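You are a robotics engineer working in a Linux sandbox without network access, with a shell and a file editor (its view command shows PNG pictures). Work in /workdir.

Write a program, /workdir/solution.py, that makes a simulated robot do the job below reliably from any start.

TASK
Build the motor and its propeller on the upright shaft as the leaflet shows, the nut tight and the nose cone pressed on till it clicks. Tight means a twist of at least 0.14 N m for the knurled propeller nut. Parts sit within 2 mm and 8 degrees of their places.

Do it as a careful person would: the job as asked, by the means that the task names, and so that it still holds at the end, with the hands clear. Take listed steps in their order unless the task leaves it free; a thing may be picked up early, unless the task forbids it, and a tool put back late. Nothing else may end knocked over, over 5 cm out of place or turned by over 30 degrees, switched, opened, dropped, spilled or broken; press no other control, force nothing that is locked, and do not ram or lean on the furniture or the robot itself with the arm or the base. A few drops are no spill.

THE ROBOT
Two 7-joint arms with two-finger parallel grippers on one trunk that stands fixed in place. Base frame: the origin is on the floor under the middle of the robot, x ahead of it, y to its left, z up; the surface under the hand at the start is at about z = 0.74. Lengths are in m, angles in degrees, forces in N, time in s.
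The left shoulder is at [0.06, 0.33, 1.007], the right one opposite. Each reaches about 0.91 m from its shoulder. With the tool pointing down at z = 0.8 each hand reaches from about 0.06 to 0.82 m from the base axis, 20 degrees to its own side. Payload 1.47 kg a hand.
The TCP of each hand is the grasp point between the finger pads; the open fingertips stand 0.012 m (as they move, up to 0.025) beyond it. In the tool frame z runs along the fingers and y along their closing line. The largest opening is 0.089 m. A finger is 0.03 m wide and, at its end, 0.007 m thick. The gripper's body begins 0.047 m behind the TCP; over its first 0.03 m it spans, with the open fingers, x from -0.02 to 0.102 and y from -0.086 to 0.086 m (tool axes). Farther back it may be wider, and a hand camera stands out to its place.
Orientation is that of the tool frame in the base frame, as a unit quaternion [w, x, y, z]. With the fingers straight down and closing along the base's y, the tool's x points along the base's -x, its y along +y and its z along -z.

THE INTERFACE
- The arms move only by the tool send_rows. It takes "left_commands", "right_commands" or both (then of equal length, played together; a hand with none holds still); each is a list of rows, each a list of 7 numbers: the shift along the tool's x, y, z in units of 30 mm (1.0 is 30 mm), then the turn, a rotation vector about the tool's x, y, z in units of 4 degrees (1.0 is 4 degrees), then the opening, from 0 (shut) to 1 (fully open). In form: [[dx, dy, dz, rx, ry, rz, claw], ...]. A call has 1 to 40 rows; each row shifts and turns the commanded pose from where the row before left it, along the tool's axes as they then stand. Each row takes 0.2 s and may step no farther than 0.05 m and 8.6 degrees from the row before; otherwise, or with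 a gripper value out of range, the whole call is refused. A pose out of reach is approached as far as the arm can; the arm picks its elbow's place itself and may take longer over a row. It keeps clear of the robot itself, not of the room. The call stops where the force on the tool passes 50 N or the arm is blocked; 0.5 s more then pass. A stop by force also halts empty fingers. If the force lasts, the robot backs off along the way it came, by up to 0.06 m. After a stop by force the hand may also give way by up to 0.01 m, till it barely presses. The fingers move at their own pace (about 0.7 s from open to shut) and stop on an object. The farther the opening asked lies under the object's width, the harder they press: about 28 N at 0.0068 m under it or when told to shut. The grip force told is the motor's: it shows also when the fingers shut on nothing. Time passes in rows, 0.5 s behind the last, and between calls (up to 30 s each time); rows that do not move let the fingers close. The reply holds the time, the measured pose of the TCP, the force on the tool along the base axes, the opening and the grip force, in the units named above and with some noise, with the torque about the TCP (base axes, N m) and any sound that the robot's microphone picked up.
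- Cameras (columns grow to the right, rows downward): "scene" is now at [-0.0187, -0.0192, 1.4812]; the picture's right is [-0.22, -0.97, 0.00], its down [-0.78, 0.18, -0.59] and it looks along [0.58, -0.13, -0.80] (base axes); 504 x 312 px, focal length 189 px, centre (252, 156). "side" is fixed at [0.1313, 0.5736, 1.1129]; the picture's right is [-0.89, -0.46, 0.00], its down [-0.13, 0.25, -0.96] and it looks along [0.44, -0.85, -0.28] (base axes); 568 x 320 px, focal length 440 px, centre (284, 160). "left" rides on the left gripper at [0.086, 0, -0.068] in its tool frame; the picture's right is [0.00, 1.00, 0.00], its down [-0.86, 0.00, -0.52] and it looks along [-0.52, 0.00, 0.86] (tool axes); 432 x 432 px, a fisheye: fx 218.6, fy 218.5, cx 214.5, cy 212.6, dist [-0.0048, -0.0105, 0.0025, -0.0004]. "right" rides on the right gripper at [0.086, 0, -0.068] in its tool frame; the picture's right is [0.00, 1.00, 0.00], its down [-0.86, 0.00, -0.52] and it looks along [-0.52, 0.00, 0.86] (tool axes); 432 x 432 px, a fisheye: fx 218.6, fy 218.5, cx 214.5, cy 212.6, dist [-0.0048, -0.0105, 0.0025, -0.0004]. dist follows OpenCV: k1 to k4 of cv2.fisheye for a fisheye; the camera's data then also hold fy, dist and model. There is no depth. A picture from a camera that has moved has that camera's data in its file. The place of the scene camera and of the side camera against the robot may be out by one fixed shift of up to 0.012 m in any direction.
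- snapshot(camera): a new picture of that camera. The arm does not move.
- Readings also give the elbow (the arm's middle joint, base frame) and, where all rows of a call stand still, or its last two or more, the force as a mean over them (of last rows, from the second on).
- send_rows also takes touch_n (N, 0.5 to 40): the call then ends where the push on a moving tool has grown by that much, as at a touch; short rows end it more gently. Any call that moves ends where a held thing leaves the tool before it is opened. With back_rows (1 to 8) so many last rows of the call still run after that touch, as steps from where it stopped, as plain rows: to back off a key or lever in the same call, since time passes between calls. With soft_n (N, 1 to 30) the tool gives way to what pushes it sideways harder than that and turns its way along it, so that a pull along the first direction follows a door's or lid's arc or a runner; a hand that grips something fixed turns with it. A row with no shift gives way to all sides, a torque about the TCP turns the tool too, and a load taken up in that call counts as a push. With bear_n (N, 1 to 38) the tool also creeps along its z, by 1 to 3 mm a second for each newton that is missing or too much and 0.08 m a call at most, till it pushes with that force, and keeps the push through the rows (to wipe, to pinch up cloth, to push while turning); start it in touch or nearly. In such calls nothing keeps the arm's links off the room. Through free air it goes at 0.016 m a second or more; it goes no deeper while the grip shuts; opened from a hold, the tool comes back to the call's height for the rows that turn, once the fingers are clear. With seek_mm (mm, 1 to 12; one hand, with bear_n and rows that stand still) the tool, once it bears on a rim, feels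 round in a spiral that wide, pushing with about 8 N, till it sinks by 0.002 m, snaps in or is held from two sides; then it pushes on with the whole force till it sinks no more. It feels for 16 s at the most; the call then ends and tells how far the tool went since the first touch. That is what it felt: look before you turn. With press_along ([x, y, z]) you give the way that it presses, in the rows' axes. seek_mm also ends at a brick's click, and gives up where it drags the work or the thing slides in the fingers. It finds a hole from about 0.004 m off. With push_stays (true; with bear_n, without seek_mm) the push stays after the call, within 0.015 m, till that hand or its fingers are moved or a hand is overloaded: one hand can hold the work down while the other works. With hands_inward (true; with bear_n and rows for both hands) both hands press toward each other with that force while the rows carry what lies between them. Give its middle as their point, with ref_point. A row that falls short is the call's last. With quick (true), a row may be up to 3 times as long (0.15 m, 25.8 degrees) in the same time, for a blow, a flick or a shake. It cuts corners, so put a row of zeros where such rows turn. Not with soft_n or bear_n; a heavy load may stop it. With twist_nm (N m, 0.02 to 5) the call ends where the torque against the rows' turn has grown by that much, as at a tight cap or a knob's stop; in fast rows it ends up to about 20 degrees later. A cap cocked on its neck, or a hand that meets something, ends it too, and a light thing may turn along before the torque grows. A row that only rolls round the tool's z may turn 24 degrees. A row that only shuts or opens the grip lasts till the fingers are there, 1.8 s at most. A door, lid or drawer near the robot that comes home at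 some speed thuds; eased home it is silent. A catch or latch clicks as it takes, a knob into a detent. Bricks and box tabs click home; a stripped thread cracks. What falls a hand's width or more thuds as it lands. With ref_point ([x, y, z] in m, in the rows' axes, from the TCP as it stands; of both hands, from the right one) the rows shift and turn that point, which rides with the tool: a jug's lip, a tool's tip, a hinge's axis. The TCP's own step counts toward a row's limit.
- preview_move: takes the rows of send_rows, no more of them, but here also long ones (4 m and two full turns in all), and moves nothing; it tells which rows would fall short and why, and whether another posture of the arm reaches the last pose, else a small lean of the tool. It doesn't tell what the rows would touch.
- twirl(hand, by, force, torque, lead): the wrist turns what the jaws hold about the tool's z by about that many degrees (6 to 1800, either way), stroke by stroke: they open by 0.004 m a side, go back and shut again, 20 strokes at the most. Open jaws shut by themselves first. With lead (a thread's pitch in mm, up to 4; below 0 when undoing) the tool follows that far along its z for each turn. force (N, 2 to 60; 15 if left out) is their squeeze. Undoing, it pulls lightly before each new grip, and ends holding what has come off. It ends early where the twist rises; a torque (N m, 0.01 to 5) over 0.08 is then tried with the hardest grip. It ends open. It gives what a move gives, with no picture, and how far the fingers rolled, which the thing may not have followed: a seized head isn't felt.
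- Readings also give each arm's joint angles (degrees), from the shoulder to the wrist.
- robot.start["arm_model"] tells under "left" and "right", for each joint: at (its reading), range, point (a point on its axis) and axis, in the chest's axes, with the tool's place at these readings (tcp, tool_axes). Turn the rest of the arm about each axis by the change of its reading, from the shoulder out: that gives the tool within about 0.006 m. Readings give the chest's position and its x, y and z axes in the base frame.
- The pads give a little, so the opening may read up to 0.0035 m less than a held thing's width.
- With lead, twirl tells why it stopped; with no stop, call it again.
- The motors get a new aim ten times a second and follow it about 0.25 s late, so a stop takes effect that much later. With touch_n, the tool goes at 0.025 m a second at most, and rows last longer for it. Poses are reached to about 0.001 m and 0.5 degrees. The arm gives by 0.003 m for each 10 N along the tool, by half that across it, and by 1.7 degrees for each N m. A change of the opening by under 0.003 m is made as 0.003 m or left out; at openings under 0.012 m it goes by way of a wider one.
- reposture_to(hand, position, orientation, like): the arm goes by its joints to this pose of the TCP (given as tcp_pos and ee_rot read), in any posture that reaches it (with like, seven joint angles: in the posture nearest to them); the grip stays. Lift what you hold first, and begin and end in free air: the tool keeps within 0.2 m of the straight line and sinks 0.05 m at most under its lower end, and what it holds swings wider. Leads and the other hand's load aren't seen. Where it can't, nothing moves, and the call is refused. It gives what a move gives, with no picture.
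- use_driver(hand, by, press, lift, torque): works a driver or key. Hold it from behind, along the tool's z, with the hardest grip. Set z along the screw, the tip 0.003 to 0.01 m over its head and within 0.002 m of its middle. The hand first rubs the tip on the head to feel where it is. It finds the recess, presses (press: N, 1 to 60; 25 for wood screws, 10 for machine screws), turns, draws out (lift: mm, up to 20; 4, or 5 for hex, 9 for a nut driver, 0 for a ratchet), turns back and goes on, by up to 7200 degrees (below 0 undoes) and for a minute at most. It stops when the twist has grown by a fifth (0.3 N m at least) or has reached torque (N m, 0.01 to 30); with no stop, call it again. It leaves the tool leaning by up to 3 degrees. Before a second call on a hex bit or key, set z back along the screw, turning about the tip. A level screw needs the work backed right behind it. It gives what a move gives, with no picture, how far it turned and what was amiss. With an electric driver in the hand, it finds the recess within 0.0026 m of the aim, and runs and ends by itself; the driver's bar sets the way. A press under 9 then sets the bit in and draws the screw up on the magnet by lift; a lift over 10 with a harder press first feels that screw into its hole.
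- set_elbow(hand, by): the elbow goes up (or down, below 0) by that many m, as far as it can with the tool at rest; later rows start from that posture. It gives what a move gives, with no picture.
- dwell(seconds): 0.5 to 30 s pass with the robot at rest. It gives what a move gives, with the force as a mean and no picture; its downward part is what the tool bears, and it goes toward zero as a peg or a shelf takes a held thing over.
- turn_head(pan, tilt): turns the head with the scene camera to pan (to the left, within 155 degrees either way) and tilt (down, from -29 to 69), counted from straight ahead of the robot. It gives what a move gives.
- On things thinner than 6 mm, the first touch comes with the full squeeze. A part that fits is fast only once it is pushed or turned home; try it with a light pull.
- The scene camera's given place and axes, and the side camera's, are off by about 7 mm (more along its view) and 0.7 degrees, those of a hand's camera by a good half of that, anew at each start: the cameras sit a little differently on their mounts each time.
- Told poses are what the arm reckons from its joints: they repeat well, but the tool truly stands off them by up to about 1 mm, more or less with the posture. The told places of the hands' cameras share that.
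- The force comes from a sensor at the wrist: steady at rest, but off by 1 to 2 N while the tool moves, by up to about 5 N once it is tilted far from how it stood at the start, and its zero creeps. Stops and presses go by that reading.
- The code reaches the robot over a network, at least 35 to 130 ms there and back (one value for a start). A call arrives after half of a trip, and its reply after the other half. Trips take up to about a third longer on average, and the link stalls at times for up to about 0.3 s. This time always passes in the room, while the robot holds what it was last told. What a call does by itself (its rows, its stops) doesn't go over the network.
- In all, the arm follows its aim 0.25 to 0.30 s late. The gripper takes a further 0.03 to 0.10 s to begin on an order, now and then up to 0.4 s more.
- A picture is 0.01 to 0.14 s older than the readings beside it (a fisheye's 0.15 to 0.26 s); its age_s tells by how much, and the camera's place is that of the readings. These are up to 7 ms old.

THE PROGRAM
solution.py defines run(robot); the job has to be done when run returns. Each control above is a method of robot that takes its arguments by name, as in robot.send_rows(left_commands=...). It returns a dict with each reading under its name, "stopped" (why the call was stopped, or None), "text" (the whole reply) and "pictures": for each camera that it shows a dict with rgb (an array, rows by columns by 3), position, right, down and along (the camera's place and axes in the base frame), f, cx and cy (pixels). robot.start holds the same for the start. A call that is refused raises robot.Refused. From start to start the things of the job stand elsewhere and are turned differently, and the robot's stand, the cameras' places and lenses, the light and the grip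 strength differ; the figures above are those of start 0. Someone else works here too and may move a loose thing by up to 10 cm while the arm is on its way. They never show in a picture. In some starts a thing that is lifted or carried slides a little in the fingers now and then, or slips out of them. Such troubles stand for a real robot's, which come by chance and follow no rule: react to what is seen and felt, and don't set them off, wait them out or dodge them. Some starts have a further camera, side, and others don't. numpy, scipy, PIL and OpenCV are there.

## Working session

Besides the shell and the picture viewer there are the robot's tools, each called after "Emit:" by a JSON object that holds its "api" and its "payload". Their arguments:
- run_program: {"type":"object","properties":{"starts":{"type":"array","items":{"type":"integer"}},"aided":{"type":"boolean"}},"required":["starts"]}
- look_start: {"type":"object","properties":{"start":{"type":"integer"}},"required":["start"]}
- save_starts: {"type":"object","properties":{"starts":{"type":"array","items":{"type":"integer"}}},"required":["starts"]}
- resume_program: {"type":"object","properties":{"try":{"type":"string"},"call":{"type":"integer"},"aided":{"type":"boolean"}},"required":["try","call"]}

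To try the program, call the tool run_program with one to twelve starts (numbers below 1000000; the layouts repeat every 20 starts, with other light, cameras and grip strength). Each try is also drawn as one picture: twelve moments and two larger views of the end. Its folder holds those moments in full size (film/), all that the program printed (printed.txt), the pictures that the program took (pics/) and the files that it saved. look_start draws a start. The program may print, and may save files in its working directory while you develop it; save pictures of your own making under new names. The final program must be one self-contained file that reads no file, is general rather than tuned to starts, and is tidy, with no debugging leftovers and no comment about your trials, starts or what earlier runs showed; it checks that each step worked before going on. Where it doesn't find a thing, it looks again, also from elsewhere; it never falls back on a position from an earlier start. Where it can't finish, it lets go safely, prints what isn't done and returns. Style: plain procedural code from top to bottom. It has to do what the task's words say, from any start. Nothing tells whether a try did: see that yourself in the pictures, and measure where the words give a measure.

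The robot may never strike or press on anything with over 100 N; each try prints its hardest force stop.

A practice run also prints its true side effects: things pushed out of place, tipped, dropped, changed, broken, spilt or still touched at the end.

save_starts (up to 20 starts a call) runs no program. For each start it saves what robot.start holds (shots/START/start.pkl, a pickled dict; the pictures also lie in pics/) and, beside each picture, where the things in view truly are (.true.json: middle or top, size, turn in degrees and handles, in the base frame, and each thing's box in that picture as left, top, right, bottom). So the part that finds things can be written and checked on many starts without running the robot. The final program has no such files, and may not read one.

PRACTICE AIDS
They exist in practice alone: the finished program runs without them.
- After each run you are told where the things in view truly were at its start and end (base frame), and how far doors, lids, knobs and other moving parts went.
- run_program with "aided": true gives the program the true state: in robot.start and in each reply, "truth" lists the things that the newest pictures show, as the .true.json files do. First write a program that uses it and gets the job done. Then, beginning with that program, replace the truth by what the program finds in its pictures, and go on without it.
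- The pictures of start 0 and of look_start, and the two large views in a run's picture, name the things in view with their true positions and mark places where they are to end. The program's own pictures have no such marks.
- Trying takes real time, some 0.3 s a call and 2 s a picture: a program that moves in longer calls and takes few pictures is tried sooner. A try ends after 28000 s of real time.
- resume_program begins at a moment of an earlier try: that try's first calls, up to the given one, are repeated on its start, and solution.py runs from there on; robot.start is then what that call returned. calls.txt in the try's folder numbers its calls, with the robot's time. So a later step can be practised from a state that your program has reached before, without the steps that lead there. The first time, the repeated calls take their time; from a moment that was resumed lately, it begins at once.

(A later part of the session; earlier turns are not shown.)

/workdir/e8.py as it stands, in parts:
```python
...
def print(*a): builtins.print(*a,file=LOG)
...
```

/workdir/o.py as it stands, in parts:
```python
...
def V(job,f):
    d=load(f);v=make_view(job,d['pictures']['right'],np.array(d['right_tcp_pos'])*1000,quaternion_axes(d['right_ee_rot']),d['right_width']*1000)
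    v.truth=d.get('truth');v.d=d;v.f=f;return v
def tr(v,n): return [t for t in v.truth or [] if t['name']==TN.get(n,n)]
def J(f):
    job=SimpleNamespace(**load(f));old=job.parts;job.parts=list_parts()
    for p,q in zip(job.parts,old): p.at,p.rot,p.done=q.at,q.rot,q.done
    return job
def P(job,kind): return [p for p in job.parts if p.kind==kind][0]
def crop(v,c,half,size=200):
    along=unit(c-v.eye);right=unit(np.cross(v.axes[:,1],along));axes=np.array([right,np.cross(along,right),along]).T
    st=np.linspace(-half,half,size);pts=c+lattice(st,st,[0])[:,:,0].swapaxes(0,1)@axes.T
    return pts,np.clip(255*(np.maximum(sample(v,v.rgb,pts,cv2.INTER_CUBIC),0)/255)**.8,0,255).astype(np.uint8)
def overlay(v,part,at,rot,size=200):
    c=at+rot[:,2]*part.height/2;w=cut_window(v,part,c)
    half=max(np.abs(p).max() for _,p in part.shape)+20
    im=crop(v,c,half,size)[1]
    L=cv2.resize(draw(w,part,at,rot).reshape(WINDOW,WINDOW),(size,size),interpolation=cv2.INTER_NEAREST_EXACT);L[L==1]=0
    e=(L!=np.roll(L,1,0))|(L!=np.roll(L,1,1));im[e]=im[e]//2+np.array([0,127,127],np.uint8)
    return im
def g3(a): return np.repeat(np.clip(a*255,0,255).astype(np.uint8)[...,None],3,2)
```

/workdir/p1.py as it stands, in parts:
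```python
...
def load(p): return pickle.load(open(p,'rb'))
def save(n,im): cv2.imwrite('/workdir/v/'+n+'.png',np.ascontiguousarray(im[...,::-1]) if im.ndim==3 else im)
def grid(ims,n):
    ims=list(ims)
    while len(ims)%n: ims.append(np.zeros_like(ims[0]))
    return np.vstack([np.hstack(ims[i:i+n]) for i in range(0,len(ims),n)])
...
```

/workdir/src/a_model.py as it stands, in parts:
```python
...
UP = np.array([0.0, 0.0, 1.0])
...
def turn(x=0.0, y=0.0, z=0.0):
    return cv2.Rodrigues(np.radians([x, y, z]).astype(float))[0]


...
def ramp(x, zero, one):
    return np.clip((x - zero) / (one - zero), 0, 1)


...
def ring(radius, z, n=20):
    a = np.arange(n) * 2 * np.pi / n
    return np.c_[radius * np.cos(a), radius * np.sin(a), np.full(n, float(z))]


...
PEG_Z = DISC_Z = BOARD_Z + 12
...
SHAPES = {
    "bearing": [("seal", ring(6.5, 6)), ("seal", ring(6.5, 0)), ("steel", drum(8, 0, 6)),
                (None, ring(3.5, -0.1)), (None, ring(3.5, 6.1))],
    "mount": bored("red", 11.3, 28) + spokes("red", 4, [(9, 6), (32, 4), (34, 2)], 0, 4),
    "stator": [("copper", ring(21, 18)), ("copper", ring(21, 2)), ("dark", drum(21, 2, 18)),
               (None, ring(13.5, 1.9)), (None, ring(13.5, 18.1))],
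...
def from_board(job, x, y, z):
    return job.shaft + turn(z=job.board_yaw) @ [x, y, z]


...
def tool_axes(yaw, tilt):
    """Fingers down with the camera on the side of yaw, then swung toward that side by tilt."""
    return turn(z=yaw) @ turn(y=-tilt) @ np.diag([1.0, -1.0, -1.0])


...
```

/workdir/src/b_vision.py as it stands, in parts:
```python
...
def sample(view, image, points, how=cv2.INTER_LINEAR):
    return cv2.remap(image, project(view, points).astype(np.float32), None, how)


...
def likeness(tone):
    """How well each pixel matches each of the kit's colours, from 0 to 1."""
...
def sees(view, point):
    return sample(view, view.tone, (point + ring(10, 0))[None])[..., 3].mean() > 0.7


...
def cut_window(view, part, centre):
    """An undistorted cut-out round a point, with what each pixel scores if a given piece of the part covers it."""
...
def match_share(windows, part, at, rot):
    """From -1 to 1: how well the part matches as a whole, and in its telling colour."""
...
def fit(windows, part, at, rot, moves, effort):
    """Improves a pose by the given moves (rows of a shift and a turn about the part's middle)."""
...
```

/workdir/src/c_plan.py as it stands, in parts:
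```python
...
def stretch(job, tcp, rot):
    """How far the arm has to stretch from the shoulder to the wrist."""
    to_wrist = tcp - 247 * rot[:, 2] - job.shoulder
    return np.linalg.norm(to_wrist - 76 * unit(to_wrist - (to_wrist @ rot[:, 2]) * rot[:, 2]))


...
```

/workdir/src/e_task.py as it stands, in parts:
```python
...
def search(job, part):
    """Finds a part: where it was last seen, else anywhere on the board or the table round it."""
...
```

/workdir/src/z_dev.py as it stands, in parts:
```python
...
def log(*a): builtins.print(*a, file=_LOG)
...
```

View /workdir/runs/011_start17/film.png

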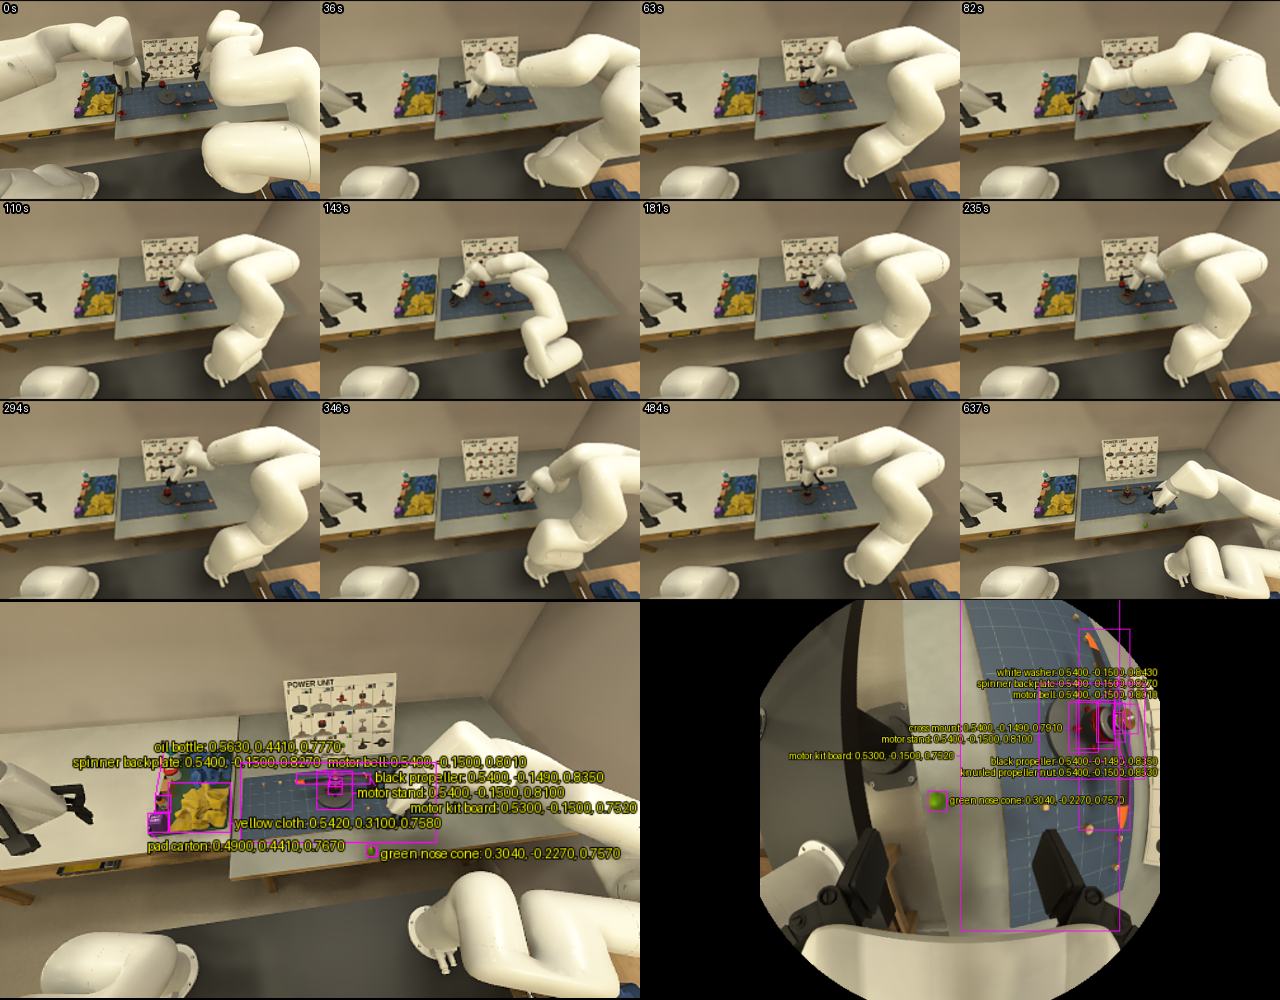

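```bash
cd /workdir && cat > post.py <<'EOF'
import re,glob,sys
from o import *
rows=[]
for f in sorted(glob.glob(f'runs/{sys.argv[1]}_start*/log.txt')):
    R=[]
    for l in open(f):
        m=re.search(r'^(\d+) (\w+).*?\[([-\d. ]+)\] y(-?\d+) t(-?\d+) .*J (\[[^\]]*\])',l)
        if m and int(m[1])>1: R.append((int(m[1]),m[2],np.array(m[3].split(),float),int(m[4]),int(m[5]),eval(m[6])))
    Jn=np.array([r[5] for r in R]);print(f[5:-8],Jn.min(0),Jn.max(0));rows+=[(f[5:-8],)+r for r in R]
if len(sys.argv)>2:
  job=SimpleNamespace(shoulder=J(glob.glob(f'runs/{sys.argv[1]}_start*/job.pkl')[0]).shoulder);print(job.shoulder)
  for r in rows:
    j=r[6]
    if (j[1]<-42 or abs(j[2])>35 or j[3]>162 or abs(j[4])>80 or j[5]<18) and not (r[0].endswith('17') and r[1]>287): print(*r,round(stretch(job,r[3],tool_axes(r[4],r[5]))))
EOF
python post.py 011 1; python -c "
import pickle;d=pickle.load(open('/workdir/shots/0/start.pkl','rb'));print(d['arm_model']['right'])"
```

```text
011_start0 [ -24  -55 -113   64  -19    6 -158] [ 72  54  27 164  94  85 154]
011_start1 [ -22  -27  -12   55   -6   21 -144] [ 36  59  21 152  65  94 159]
011_start11 [ -31  -26   -7   75  -18    8 -131] [ 38  48  30 151  61  74 159]
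011_start17 [ -28  -83  -65   62 -140   12 -132] [106  60  18 181  53  93 162]
011_start2 [ -34  -39  -21   70    0   15 -153] [ 59  51  27 160  72  82 155]
011_start3 [ -26  -30  -27   72   -4   10 -134] [ 53  45  24 153  54  71 159]
011_start5 [ -23  -48 -112   62 -102   12 -152] [ 94  58  35 174  63  70 160]
011_start7 [ -30  -50  -57   61   -4   44 -121] [ 46  47   4 150  56  78  66]
[  60.33 -329.98 1007.1 ]
011_start0 272 pick [ 633.9 -352.3  810.2] 8 25 [10, 23, -10, 124, 38, 10, -42] 402
011_start0 274 pick [ 633.9 -351.1  774.8] 8 25 [4, 28, -3, 123, 44, 6, -48] 404
011_start0 275 pick [ 633.9 -351.5  775.1] 8 25 [4, 28, -3, 123, 44, 6, -48] 404
011_start0 276 pick [ 633.8 -351.4  790.5] 8 25 [7, 26, -6, 124, 42, 8, -46] 403
011_start0 277 set_down [ 482.3 -411.3  796.7] 52 60 [16, 31, -53, 138, 92, 83, -156] 317
011_start0 278 set_down [ 482.  -411.8  778. ] 52 60 [14, 35, -52, 137, 94, 85, -158] 322
011_start0 279 set_down [ 482.  -411.7  778.1] 52 60 [14, 35, -52, 137, 94, 85, -158] 322
011_start0 280 set_down [ 481.9 -411.   929.5] 52 60 [33, -6, -68, 141, 66, 62, -132] 310
011_start0 283 search [ 364.6 -536.2  929.6] 50 25 [4, -23, -48, 142, 9, 55, -97] 331
011_start0 285 search [ 524.8 -500.4  929.4] 50 25 [18, 6, -49, 121, 37, 56, -102] 418
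011_start0 295 set_down [ 457.4 -405.5  795. ] 52 60 [69, -52, -109, 148, 30, 22, -126] 295
011_start0 296 set_down [ 456.7 -406.   774.8] 52 60 [72, -55, -113, 147, 29, 21, -128] 301
011_start0 297 set_down [ 456.7 -406.1  774.8] 52 60 [72, -55, -113, 147, 29, 21, -128] 301
011_start0 298 set_down [ 457.1 -405.5  928.4] 52 60 [45, -42, -78, 150, 32, 37, -110] 288
011_start0 299 search [ 361.8 -347.4  928.3] 51 25 [10, -45, -28, 164, 4, 47, -66] 224
011_start0 301 search [ 345.6 -527.8  929.2] 51 25 [9, -32, -54, 145, -1, 56, -91] 317
011_start0 303 search [ 505.2 -488.5  929.1] 51 25 [37, 1, -67, 126, 33, 54, -100] 398
011_start0 306 pick [ 465.  -396.6  929.2] 55 25 [32, -20, -50, 142, 12, 44, -80] 331
011_start0 307 pick [ 465.1 -396.7  824.6] 55 25 [50, 3, -68, 144, 48, 37, -112] 303
011_start0 309 pick [ 464.7 -396.6  777.4] 55 25 [42, 19, -59, 142, 69, 42, -129] 301
011_start0 310 pick [ 464.5 -396.6  778.2] 56 25 [42, 18, -59, 142, 69, 42, -129] 303
011_start0 311 pick [ 464.3 -396.1  792.4] 56 25 [45, 14, -62, 143, 64, 41, -125] 302
011_start0 312 thread [ 488.4 -150.9  906.4] 90 25 [58, 0, -45, 130, 34, 48, -99] 377
011_start0 314 thread [ 488.6 -150.9  904.3] 90 25 [58, 1, -45, 130, 34, 48, -99] 377
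011_start0 315 thread [ 489.7 -151.1  891.7] 90 25 [58, 3, -45, 131, 37, 47, -102] 374
011_start0 316 thread [ 489.7 -151.1  891.7] 90 25 [58, 3, -45, 131, 37, 47, -102] 374
011_start0 317 press_cone [ 489.4 -152.3  928.2] 90 25 [58, -2, -44, 129, 30, 50, -96] 385
011_start0 318 press_cone [ 490.4 -149.7  936.5] 90 0 [60, 2, -38, 121, 1, 58, -68] 428
011_start0 319 press_cone [ 490.5 -149.3  920.9] 90 0 [59, 3, -37, 122, 2, 56, -69] 422
011_start0 320 press_cone [ 492.6 -147.9  919.3] 90 0 [59, 3, -37, 122, 3, 55, -70] 424
011_start0 321 press_cone [ 489.7 -149.4  967.1] 90 0 [59, 0, -36, 117, 0, 63, -67] 441
011_start11 45 pick [412.8 150.1 818.6] 77 25 [37, 26, 17, 120, 15, 13, -40] 431
011_start11 47 pick [413.1 151.4 785.4] 77 25 [36, 30, 17, 119, 15, 9, -41] 433
011_start11 48 pick [413.  151.4 785.5] 77 25 [36, 30, 17, 119, 15, 9, -41] 433
011_start11 49 pick [413.  150.9 800.8] 77 25 [38, 28, 16, 119, 17, 11, -43] 432
011_start11 123 pick [610.8  91.2 807.3] 61 35 [23, 41, 17, 100, 30, 10, -57] 502
011_start11 125 pick [611.   91.6 783.3] 61 35 [23, 44, 17, 99, 33, 8, -61] 504
011_start11 126 pick [610.6  92.  783.2] 61 35 [23, 44, 17, 99, 33, 8, -61] 504
011_start11 127 pick [609.9  91.7 798.4] 61 35 [24, 42, 16, 100, 32, 10, -60] 502
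011_start17 45 pick [440.6 160.3 819.4] 73 25 [45, 28, 7, 114, 21, 16, -41] 454
011_start17 47 pick [440.3 160.2 785.8] 73 25 [44, 33, 9, 113, 22, 12, -43] 455
011_start17 48 pick [440.2 160.3 786. ] 73 25 [44, 33, 9, 113, 22, 12, -43] 455
011_start17 49 pick [440.3 160.  800.3] 73 25 [46, 31, 7, 114, 24, 13, -44] 454
011_start17 260 search [ 330.8 -242.   928.9] 76 25 [-4, -44, 5, 163, 33, 59, -94] 218
011_start17 277 pick [ 359.1 -237.   929.6] -3 48 [36, -62, -18, 181, -76, 34, 81] 103
011_start17 278 pick [ 358.8 -237.3  809.9] -3 48 [57, -25, -40, 176, -131, 37, 140] 111
011_start17 280 pick [ 359.1 -236.9  771.4] -3 48 [67, -8, -43, 172, -140, 39, 162] 133
011_start17 281 pick [ 358.9 -237.   771.4] -3 48 [67, -8, -43, 172, -140, 39, 162] 133
011_start17 282 pick [ 359.1 -237.   786.5] -3 48 [64, -15, -42, 174, -137, 39, 154] 124
011_start17 283 set_down [ 310.6 -218.   790. ] 80 -35 [106, 11, -65, 147, -14, 57, -31] 306
011_start17 284 set_down [ 310.6 -217.8  769.2] 80 -35 [103, 18, -62, 147, -8, 52, -34] 305
011_start17 285 set_down [ 310.6 -217.8  769.2] 80 -35 [103, 18, -62, 147, -8, 52, -34] 305
011_start17 286 set_down [ 310.1 -217.5  928.7] 80 -35 [104, -25, -56, 137, -34, 93, -15] 342
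011_start17 287 search [ 330.8 -230.1  965.8] 81 18 [79, -79, -52, 152, -44, 80, -24] 261
011_start2 65 pick [233.3  24.  776.9] 106 25 [37, 6, 27, 151, 72, 15, -112] 252
011_start2 66 pick [233.4  23.9 776.7] 106 25 [37, 6, 27, 151, 72, 15, -112] 252
011_start2 67 pick [233.2  24.2 791.6] 106 25 [37, 2, 26, 152, 66, 17, -105] 251
011_start3 144 pick [513.6 -43.  808.8] 58 25 [32, 18, 1, 130, 46, 14, -68] 374
011_start3 146 pick [513.8 -42.  780. ] 59 25 [29, 23, 6, 128, 52, 10, -75] 376
011_start3 147 pick [513.8 -42.  779.8] 59 25 [29, 23, 6, 128, 52, 10, -75] 376
011_start3 148 pick [513.4 -42.2 795. ] 59 25 [30, 20, 4, 129, 49, 12, -71] 375
011_start5 252 pick [ 357.2 -175.3  928.8] 167 -35 [9, -47, 35, 168, -5, 30, -124] 200
011_start5 253 pick [ 357.4 -175.6  808.7] 167 -35 [12, -13, 21, 165, -85, 20, -54] 172
011_start5 255 let_go [ 357.4 -176.   930. ] 167 -35 [33, -40, 6, 166, -40, 37, -100] 200
011_start5 258 search [ 357.1 -360.1  929.4] 85 25 [18, -35, -38, 151, 4, 61, -101] 287
011_start5 264 pick [ 357.4 -175.5  928.9] 167 -35 [36, -39, 4, 166, -42, 39, -97] 200
011_start5 265 pick [ 357.1 -175.4  809.8] 167 -35 [15, -13, 18, 165, -84, 21, -54] 172
011_start5 267 pick [ 362.7 -175.9  769.5] 167 -35 [14, -1, 18, 160, -102, 25, -36] 183
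011_start5 268 pick [ 362.4 -176.   769.5] 166 -35 [14, -1, 19, 160, -102, 25, -36] 184
011_start5 269 pick [ 362.4 -176.2  783.7] 167 -35 [14, -5, 18, 162, -97, 23, -42] 179
011_start5 270 set_down [ 310.8 -199.7  786.2] 91 60 [88, -31, -104, 163, 48, 38, -150] 209
011_start5 271 set_down [ 310.5 -200.4  766. ] 91 60 [94, -36, -112, 162, 46, 34, -152] 216
011_start5 272 set_down [ 310.6 -200.4  766. ] 91 60 [94, -36, -112, 162, 46, 34, -152] 217
011_start5 273 set_down [ 310.3 -200.1  929.4] 91 60 [35, -42, -50, 166, 34, 57, -117] 202
011_start5 274 let_go [ 310.3 -199.9  929. ] 91 60 [35, -42, -50, 166, 34, 57, -118] 202
011_start5 277 search [ 330.2 -364.1  928.5] 90 25 [14, -37, -36, 153, 3, 66, -107] 277
011_start5 282 pick [ 311.  -193.6  929.1] 93 25 [28, -43, -16, 162, 16, 54, -86] 230
011_start5 283 pick [ 310.6 -193.2  815.9] 93 25 [40, -24, -26, 170, 30, 29, -103] 184
011_start5 285 let_go [ 310.3 -193.8  928.5] 93 25 [29, -43, -16, 162, 16, 54, -86] 229
011_start5 288 search [ 329.6 -371.6  929. ] 89 25 [14, -38, -38, 153, 2, 66, -106] 279
011_start5 292 search [ 330.6 -256.1  929.1] 76 25 [19, -46, -20, 164, 12, 53, -79] 220
011_start5 294 search [ 330.3 -425.5  928.2] 76 25 [9, -38, -42, 152, 0, 64, -102] 285
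011_start5 299 pick [ 328.6 -253.4  929.2] 73 26 [19, -48, -20, 166, 12, 52, -76] 211
011_start5 300 pick [ 328.2 -253.6  816.5] 74 25 [32, -29, -32, 174, 21, 25, -90] 167
011_start5 302 pick [ 329.3 -253.8  769.4] 74 25 [61, -19, -58, 172, 40, 12, -108] 167
011_start5 303 pick [ 329.3 -253.9  769.3] 74 25 [61, -19, -58, 172, 40, 12, -108] 167
011_start5 304 pick [ 329.7 -254.6  784.4] 74 25 [48, -22, -46, 174, 32, 16, -101] 166
011_start7 39 search [ 419.7 -547.3  928.9] 35 25 [1, -14, -41, 139, 21, 46, -88] 343
011_start7 41 search [ 632.1 -599.6  928.6] 39 25 [-5, 32, -36, 89, 48, 65, -95] 536
011_start7 58 search [ 419.8 -547.2  929.1] 35 25 [6, -15, -46, 139, 18, 46, -86] 343
011_start7 60 search [ 631.6 -599.9  929.3] 38 25 [-1, 34, -42, 89, 52, 67, -97] 534
011_start7 62 search [ 547.  -691.6 1009.4] 27 25 [-7, 26, -49, 88, 46, 74, -92] 537
011_start7 64 search [ 329.9 -615.7 1009.7] 19 25 [-7, -32, -45, 136, 1, 58, -69] 360
011_start7 66 search [ 343.  -390.5 1009.2] 56 25 [4, -48, -27, 150, 4, 67, -74] 292
011_start7 83 search [ 419.9 -547.   928.8] 35 25 [8, -16, -48, 139, 17, 46, -86] 343
011_start7 85 search [ 632.7 -599.9  929.2] 39 25 [-1, 34, -42, 88, 52, 68, -97] 537
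011_start7 87 search [ 547.1 -691.8 1008.3] 27 25 [-6, 27, -51, 88, 47, 75, -93] 537
011_start7 89 search [ 329.9 -615.9 1009.5] 19 25 [-7, -32, -45, 136, 2, 58, -69] 360
011_start7 91 search [ 343.3 -390.7 1009.2] 56 25 [4, -48, -27, 150, 4, 67, -74] 292
011_start7 108 search [ 419.6 -547.3  928.8] 35 25 [7, -16, -47, 139, 18, 46, -86] 343
011_start7 110 search [ 632.  -600.5  928.9] 39 25 [0, 35, -43, 88, 52, 68, -98] 537
011_start7 112 search [ 546.3 -691.2 1008.8] 27 25 [-5, 27, -52, 89, 48, 75, -94] 536
011_start7 114 search [ 330.2 -615.7 1009.3] 19 25 [-6, -32, -46, 136, 1, 58, -68] 360
011_start7 116 search [ 343.4 -389.8 1009.6] 56 25 [5, -49, -28, 150, 4, 67, -73] 292
011_start7 133 search [ 420.1 -547.1  928.2] 35 25 [9, -16, -49, 139, 17, 46, -85] 343
011_start7 135 search [ 632.4 -599.8  929.4] 38 25 [0, 35, -44, 88, 52, 68, -97] 535
011_start7 137 search [ 546.3 -691.9 1009. ] 28 25 [-5, 27, -52, 88, 48, 75, -94] 539
011_start7 139 search [ 330.6 -614.4 1008.4] 19 25 [-6, -32, -46, 136, 1, 58, -68] 359
011_start7 141 search [ 343.8 -390.7 1008.8] 56 25 [5, -49, -28, 150, 3, 67, -73] 292
011_start7 158 search [ 419.9 -547.1  929.4] 35 25 [10, -17, -50, 139, 16, 46, -84] 343
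011_start7 160 search [ 631.9 -600.2  929.9] 39 25 [1, 35, -45, 88, 53, 69, -98] 537
011_start7 162 search [ 546.1 -691.8 1008.4] 28 25 [-4, 28, -53, 88, 48, 76, -94] 538
011_start7 164 search [ 330.5 -615.4 1008.5] 19 25 [-5, -33, -46, 136, 0, 58, -68] 359
011_start7 166 search [ 343.4 -390.4 1008.4] 57 25 [6, -49, -28, 150, 3, 67, -73] 293
011_start7 181 search [ 657.8 -352.4  928.6] 62 25 [21, 25, -36, 99, 45, 61, -97] 503
011_start7 183 search [ 419.6 -547.5  929.2] 35 25 [11, -17, -51, 139, 15, 46, -84] 343
011_start7 185 search [ 632.2 -599.7  929.6] 39 25 [1, 36, -46, 88, 54, 69, -98] 537
011_start7 187 search [ 546.8 -690.9 1009.5] 28 25 [-4, 28, -54, 88, 49, 76, -94] 538
011_start7 189 search [ 330.5 -615.2 1009.1] 19 25 [-4, -33, -47, 136, -1, 58, -67] 359
011_start7 191 search [ 343.3 -390.7 1009.1] 56 25 [6, -49, -29, 150, 2, 67, -72] 292
011_start7 206 search [ 658.2 -352.   929.8] 62 25 [22, 26, -38, 99, 46, 62, -97] 504
011_start7 208 search [ 419.7 -547.1  929.7] 35 25 [13, -18, -52, 139, 14, 46, -83] 343
011_start7 210 search [ 632.  -600.3  929.1] 39 25 [2, 36, -47, 88, 54, 69, -98] 537
011_start7 212 search [ 546.1 -691.8 1008.7] 27 25 [-3, 28, -55, 88, 50, 76, -94] 537
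011_start7 214 search [ 330.5 -614.7 1010.5] 19 25 [-4, -34, -47, 136, -2, 58, -66] 360
011_start7 216 search [ 344.  -390.2 1009.6] 56 25 [7, -50, -30, 150, 2, 67, -71] 293
011_start7 218 search [ 574.7 -274.9 1009.1] 71 25 [32, 3, -36, 112, 29, 62, -88] 460
011_start7 237 search [ 657.2 -352.4  928.6] 62 25 [24, 26, -40, 99, 47, 63, -98] 503
011_start7 239 search [ 420.4 -547.9  929.7] 35 25 [15, -18, -54, 139, 13, 46, -82] 344
011_start7 241 search [ 632.9 -599.9  929.2] 39 25 [4, 37, -49, 88, 56, 70, -99] 537
011_start7 243 search [ 546.7 -691.9 1009.1] 28 25 [-2, 30, -57, 88, 51, 78, -95] 539
011_start7 245 search [ 331.1 -614.9 1009.5] 19 25 [-1, -35, -49, 136, -4, 58, -65] 360
011_start7 247 search [ 343.4 -391.2 1009. ] 56 25 [9, -50, -31, 150, 0, 67, -70] 292
011_start7 249 search [ 575.4 -276.  1009.3] 71 25 [35, 3, -39, 111, 30, 63, -88] 461
{'at': [86.03, -49.34, -54.16, 125.06, -37.91, 89.41, -135.58], 'range': [[-175.0, 175.0], [-116.0, 118.0], [-175.0, 175.0], [-3.0, 181.0], [-175.0, 175.0], [-95.0, 178.0], [-175.0, 175.0]], 'point': [[0.06, -0.33, 0.0], [0.06, -0.33, 0.0], [0.0446, -0.5517, 0.1909], [0.0885, -0.5347, 0.2142], [0.3668, -0.3284, 0.2716], [0.3668, -0.3284, 0.2716], [0.4209, -0.2751, 0.1746]], 'axis': [[0.0, 0.0, 1.0], [-0.9976, 0.0692, 0.0], [-0.0525, -0.7568, 0.6516], [-0.5475, 0.5675, 0.615], [0.7137, 0.7003, -0.0108], [-0.7004, 0.7138, 0.0007], [-0.0008, 0.0002, -1.0]], 'slides': [False, False, False, False, False, False, False], 'tcp': [0.4208, -0.2751, 0.0248], 'tool_axes': [[-1.0, -0.0007, 0.0008], [-0.0007, 1.0, 0.0002], [-0.0008, 0.0002, -1.0]]}
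```

```bash
cd /workdir && sed -n '/== nose cone/,$p' runs/011_start5/log.txt | grep -E '^\s+[*!]' | cut -c1-140; cat > t6.py <<'EOF'
from o import *
ims=[]
for run in sorted(glob.glob('runs/01[01]_*')):
    job=J(f'{run}/job.pkl');part=job.parts[0]
    v=V(job,sorted(glob.glob(f'{run}/p*bearing_pick*'))[0]);c=part.at+UP*3
    pts,im=crop(v,c,18,140);t=sample(v,v.tone,pts);L=likeness(t)
    v2=V(job,f'{run}/p0017_x_survey.pkl');pts2,im2=crop(v2,c,18,140);L2=likeness(sample(v2,v2.tone,pts2))
    ims.append(np.vstack([im,g3(L['seal']),g3(L['white']),im2,g3(L2['seal'])]))
    print(run[5:],job.grey,[np.median(sample(v,v.tone,(c+ring(r,3,60))[None])[0],0)[:3] for r in (5.3,7.4,16)])
save('a',np.hstack(ims))
EOF
python t6.py
```

```text
  * spot_part nose cone [ 361.3 -176.1  749.8] tilt 106 hd 167 T[ 362 -177  751]/107 share 0.74 cpu 0.3
  * plan_turnover cost 8.3 yaw 167 tilt -35 open 43 held [-8.1  0.  24.5] gr True end 60.0 -> [ 310.1 -200.4  766.3] 91 cpu 0.5
  * confirm True 0.84 nose cone [ 367.2 -177.9  749.8] tilt 106 hd 167 T[ 362 -177  751]/107 cpu 0.0
  ! TROUBLE pick the nose cone is no longer where it was
  * spot_part nose cone [ 362.  -176.5  750.6] tilt 106 hd 167 T[ 362 -177  751]/107 share 0.74 cpu 0.3
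  * plan_turnover cost 8.1 yaw 167 tilt -35 open 43 held [-8.6  0.  23.9] gr True end 60.0 -> [ 310.  -199.7  766.3] 91 cpu 0.5
  * confirm True 0.83 nose cone [ 366.  -177.8  750.6] tilt 106 hd 168 T[ 362 -177  751]/107 cpu 0.0
  * spot_part nose cone [ 310.4 -192.2  757. ] tilt 0 hd 0 T[ 311 -192  757]/0 share 0.69 cpu 0.3
  * plan_pick cost 2.1 yaw 93 tilt 25 open 43 held [-12.   -0.   27.4] gr True end  cpu 0.3
  * confirm False -1.00 nose cone [ 310.4 -192.2  757. ] tilt 0 hd 0 T[ 329 -253  757]/0 cpu 0.0
  ! TROUBLE pick the nose cone is no longer where it was
  * spot_part nose cone [ 328.8 -253.   757. ] tilt 0 hd 0 T[ 329 -253  757]/0 share 0.71 cpu 0.3
  * spot_part nose cone [ 328.6 -252.8  757. ] tilt 0 hd 0 T[ 329 -253  757]/0 share 0.67 cpu 0.3
  * plan_pick cost 2.2 yaw 74 tilt 25 open 43 held [-12.    0.   27.4] gr True end  cpu 0.3
  * confirm True 0.82 nose cone [ 329.2 -253.   757. ] tilt 0 hd 0 T[ 329 -253  757]/0 cpu 0.0
  * held_foot [ -1.1   1.7 877.3] cpu 0.0
  * press_cone True cpu 0.0
  * build_in done cpu 3.9
010_start10 [117.81 116.14 102.49] [array([ 0.13, -0.03, -0.2 ], dtype=float32), array([-0.03, -0.03, -0.12], dtype=float32), array([-0.26, -0.11, -0.21], dtype=float32)]
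010_start12 [131.46 126.5  107.42] [array([ 0.04, -0.07, -0.32], dtype=float32), array([ 0.33, -0.02, -0.13], dtype=float32), array([-0.21, -0.11, -0.22], dtype=float32)]
011_start0 [127.9  123.99 107.37] [array([-0.07, -0.08, -0.33], dtype=float32), array([ 0.25, -0.02, -0.11], dtype=float32), array([-0.24, -0.11, -0.21], dtype=float32)]
011_start1 [99.35 94.08 83.55] [array([ 0.  , -0.07, -0.32], dtype=float32), array([ 0.17, -0.03, -0.12], dtype=float32), array([-0.23, -0.12, -0.22], dtype=float32)]
011_start11 [120.   116.47 101.01] [array([ 0.13, -0.06, -0.28], dtype=float32), array([ 0.13, -0.03, -0.12], dtype=float32), array([-0.24, -0.11, -0.21], dtype=float32)]
011_start17 [108.95 101.48  85.78] [array([ 0.05, -0.06, -0.3 ], dtype=float32), array([ 0.09, -0.02, -0.11], dtype=float32), array([-0.28, -0.1 , -0.21], dtype=float32)]
011_start2 [109.93 110.65  97.85] [array([-0.15, -0.11, -0.41], dtype=float32), array([ 0.16, -0.02, -0.09], dtype=float32), array([-0.29, -0.11, -0.21], dtype=float32)]
011_start3 [111.25 111.76 103.26] [array([-0.11, -0.14, -0.44], dtype=float32), array([ 0.28, -0.03, -0.12], dtype=float32), array([-0.26, -0.11, -0.21], dtype=float32)]
011_start5 [101.68 101.29  88.4 ] [array([ 0.08, -0.04, -0.23], dtype=float32), array([ 0.05, -0.03, -0.14], dtype=float32), array([-0.27, -0.1 , -0.21], dtype=float32)]
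011_start7 [65.01 60.17 52.27] [array([-0.23, -0.14, -0.47], dtype=float32), array([ 0.15, -0.05, -0.15], dtype=float32), array([-0.21, -0.15, -0.24], dtype=float32)]
```

View /workdir/v/a.png

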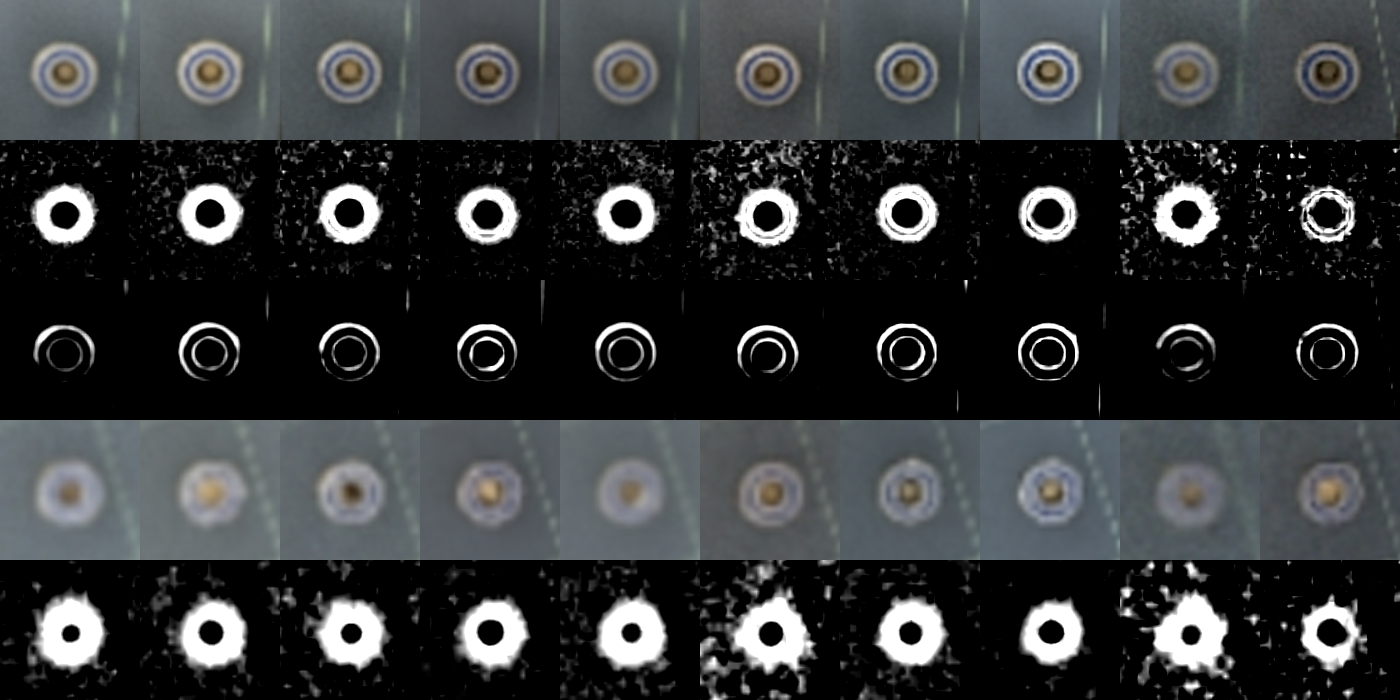

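```bash
cd /workdir && cat > ed.py <<'EOF'
import glob
def rep(old,new):
    hits=[f for f in sorted(glob.glob('/workdir/src/[a-e]_*.py')) if old in open(f).read()]
    assert len(hits)==1 and open(hits[0]).read().count(old)==1,(hits,old)
    s=open(hits[0]).read();open(hits[0],'w').write(s.replace(old,new))
EOF
python - <<'EOF'
from ed import rep
rep('''np.moveaxis(np.log(view.rgb / grey + 0.1), -1, 0)''','''np.moveaxis(np.log(cv2.GaussianBlur(view.rgb, None, 0.7) / grey + 0.1), -1, 0)''')
rep('''ramp(b, 0.05, -0.05) * ramp(light, -0.5, -0.2)''','''ramp(b, 0.05, -0.05) * ramp(light - 1.5 * b, -0.15, 0.1)''')
rep('''ramp(a - 0.52 * b, 0.01, 0.05)''','''ramp(a - 0.52 * b, 0.015, 0.045)''')
EOF
cat > t8.py <<'EOF'
# shares at true places (positives) and at empty pegs / free spots (negatives)
from o import *
import collections
rng=np.random.default_rng(0)
for run in sorted(sum((glob.glob(f'runs/{r}_*') for r in sys.argv[1:]),[])):
    job=J(f'{run}/job.pkl');pos=collections.defaultdict(list);neg=collections.defaultdict(list)
    for f in sorted(glob.glob(f'{run}/p0*.pkl'))[:60]:
        if 'held' in f: continue
        v=V(job,f)
        for p in job.parts:
            if p.at is None or p.name.startswith('upper'): continue
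            m=p.at+p.rot[:,2]*p.height/2
            if not sees(v,m) or np.linalg.norm(v.eye-m)>300: continue
            T=[np.array(t['centre'])*1000 for t in tr(v,p.kind)]
            w=[cut_window(v,p,m)]
            _,at,rot=fit(w,p,p.at,p.rot,np.diag([2,2,0,0,0,2])[[0,1,5]],15);sh=match_share(w,p,at,rot)
            if T and min(np.linalg.norm(t-m) for t in T)<5: pos[p.kind].append(sh)
            elif T and min(np.linalg.norm((t-job.shaft)[:2]) for t in T)<5: neg[p.kind].append(sh)
    print(run[5:].ljust(12),' '.join(f"{k[:4]} {min(pos[k]):5.2f}/{np.median(pos[k]):4.2f}/{max(neg[k]+[-1]):5.2f}" for k in SHAPES if pos[k]))
EOF
python t8.py 010 011
```

```text
010_start10  bear  0.64/0.68/ 0.00 moun  0.80/0.87/-1.00 spac  0.45/0.66/-1.00 bell  0.90/0.92/-1.00 hub  0.72/0.76/-1.00 back  0.90/0.94/-1.00 prop  0.13/0.51/-1.00 wash  0.73/0.83/-1.00 nut  0.22/0.73/-1.00 cone  0.69/0.77/-1.00
010_start12  bear  0.67/0.69/ 0.00 moun  0.74/0.87/ 0.00 stat  0.48/0.55/ 0.00 spac -0.32/0.66/-1.00 bell  0.29/0.90/-1.00 hub  0.75/0.88/-0.79 back  0.68/0.79/-0.86 prop  0.27/0.46/-0.08 wash  0.82/0.86/-0.68 nut  0.51/0.79/-0.71 cone  0.63/0.72/-1.00
011_start0   bear  0.60/0.65/-0.32 moun  0.84/0.88/ 0.00 stat  0.50/0.75/ 0.00 spac -0.34/0.71/-0.21 bell  0.82/0.92/-1.00 hub  0.78/0.88/-0.76 back  0.58/0.92/ 0.46 prop  0.46/0.60/ 0.25 wash  0.15/0.87/-0.44 nut  0.70/0.79/-0.70 cone  0.74/0.82/-1.00
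011_start1   bear  0.58/0.63/-0.33 moun  0.86/0.90/ 0.00 stat  0.55/0.80/ 0.06 spac  0.69/0.81/-1.00 bell  0.82/0.91/-1.00 hub  0.76/0.89/ 0.00 back  0.71/0.93/ 0.00 prop  0.55/0.58/-0.43 wash  0.78/0.85/-0.78 nut  0.74/0.81/-0.81 cone  0.73/0.80/-1.00
011_start11  bear  0.64/0.74/ 0.00 moun  0.84/0.88/ 0.00 stat  0.54/0.66/ 0.00 spac  0.40/0.79/-0.56 bell  0.81/0.91/-1.00 hub  0.70/0.87/-0.78 back  0.61/0.93/ 0.00 prop  0.27/0.60/-0.07 wash  0.76/0.86/-0.76 nut  0.68/0.77/-0.74 cone  0.66/0.75/-1.00
011_start17  bear  0.65/0.67/ 0.00 moun  0.89/0.90/ 0.00 stat  0.59/0.82/ 0.14 spac  0.46/0.73/-1.00 bell  0.85/0.90/ 0.00 hub  0.79/0.88/-0.77 back  0.49/0.93/ 0.00 prop  0.48/0.62/-0.54 wash  0.38/0.85/-0.85 nut  0.70/0.79/-1.00 cone  0.71/0.77/-1.00
011_start2   bear  0.57/0.64/-0.33 moun  0.87/0.89/ 0.00 stat  0.70/0.83/ 0.00 spac  0.49/0.76/-0.46 bell  0.80/0.89/-1.00 hub  0.79/0.89/-0.76 back  0.58/0.90/-0.86 prop  0.34/0.55/ 0.00 wash  0.79/0.88/-0.67 nut  0.65/0.80/-0.77 cone  0.68/0.79/-1.00
011_start3   bear  0.50/0.53/-0.86 moun  0.86/0.90/ 0.00 stat  0.57/0.66/ 0.00 spac -0.16/0.69/-1.00 bell  0.78/0.90/-1.00 hub  0.81/0.89/-0.75 back  0.60/0.91/-0.85 prop  0.49/0.67/-1.00 wash  0.74/0.87/-1.00 nut  0.71/0.80/-1.00 cone  0.73/0.77/-1.00
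011_start5   bear  0.65/0.69/-0.31 moun  0.82/0.85/-0.89 stat  0.42/0.55/ 0.00 spac -0.11/0.72/-0.31 bell  0.84/0.88/-1.00 hub  0.79/0.87/-0.75 back  0.64/0.93/ 0.00 prop  0.46/0.58/ 0.00 wash  0.76/0.85/-0.75 nut  0.69/0.76/-1.00 cone  0.71/0.78/-1.00
011_start7   bear  0.26/0.49/-1.00 moun  0.84/0.89/-1.00 stat -0.10/0.88/-1.00 spac  0.69/0.73/-1.00 bell  0.88/0.89/-1.00 hub  0.82/0.85/-1.00 back  0.89/0.93/-1.00 prop  0.53/0.69/-1.00 wash  0.81/0.86/-1.00 nut  0.77/0.91/-1.00 cone  0.88/0.88/-1.00
```

```bash
cd /workdir && for d in runs/01[01]_*; do sed -n '/== propeller/,/== washer/p' $d/log.txt | grep -E 'confirm|held_foot \[|w2[0-9]' | sed 's/J \[[^]]*\]//' | sed -n '1p;2p' | cut -c1-130; done; cat > t6.py <<'EOF'
from o import *
ims=[]
for run in ['runs/010_start12','runs/011_start11','runs/011_start2']:
    job=J(f'{run}/job.pkl');part=P(job,'propeller')
    for f in (sorted(glob.glob(f'{run}/p*propeller_pick*'))[0],f'{run}/p0005_x_survey.pkl'):
        v=V(job,f);at=from_board(job,*part.peg,PEG_Z)
        ims.append(overlay(v,part,at,turn(z=90),450))
save('a',grid(ims[::2]+ims[1::2],3))
EOF
python t6.py
```

```text
  * confirm True 0.45 propeller [ 356.6 -380.7  767. ] tilt 0 hd 0 T[ 355 -380  767]/0 cpu 0.0
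186 pick  318.7 [ 355.8 -390.6  783.5] y91 t25 F [-3.7, -0.4, 1.2] w21.9  T[ 356 -380  767]/0 
  * confirm True 0.59 propeller [ 405.7 -330.4  767. ] tilt 0 hd 0 T[ 405 -330  767]/0 cpu 0.0
202 pick  338.4 [ 405.9 -341.6  784. ] y90 t25 F [-0.3, 1.0, 0.2] w22.1  T[ 406 -330  767]/0 
  * confirm True 0.55 propeller [ 454.4 -329.8  767. ] tilt 0 hd 0 T[ 455 -330  767]/0 cpu 0.0
217 pick  371.0 [ 454.8 -340.4  784.3] y90 t25 F [0.6, -1.0, 0.8] w22.1  T[ 455 -330  767]/0 
  * confirm True 0.62 propeller [ 455.3 -329.1  767. ] tilt 0 hd 0 T[ 455 -330  767]/0 cpu 0.0
220 pick  373.2 [ 455.5 -339.8  784.4] y89 t25 F [-0.4, 0.3, 0.2] w22.0  T[ 456 -330  767]/0 
  * confirm True 0.52 propeller [ 456.4 -330.4  767. ] tilt 0 hd 0 T[ 455 -330  767]/0 cpu 0.0
200 pick  345.6 [ 456.4 -340.9  784. ] y90 t25 F [-2.5, 0.0, 0.4] w21.9  T[ 456 -330  767]/0 
  * confirm True 0.57 propeller [ 355.  -329.7  767. ] tilt 0 hd 0 T[ 355 -330  767]/0 cpu 0.0
220 pick  377.0 [ 354.6 -340.2  783.8] y89 t25 F [0.6, 0.4, 0.9] w22.0  T[ 355 -330  767]/0 
  * confirm True 0.57 propeller [ 455.7 -330.2  767. ] tilt 0 hd 0 T[ 455 -330  767]/0 cpu 0.0
262 pick  435.6 [ 456.1 -340.6  783.6] y90 t25 F [0.3, -0.2, 0.4] w22.0  T[ 456 -330  767]/0 
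  * confirm True 0.58 propeller [ 454.9 -329.1  767. ] tilt 0 hd 0 T[ 455 -330  767]/0 cpu 0.0
183 pick  312.7 [ 455.2 -339.4  784. ] y90 t25 F [-0.2, -0.1, 0.2] w22.0  T[ 455 -330  767]/0 
```

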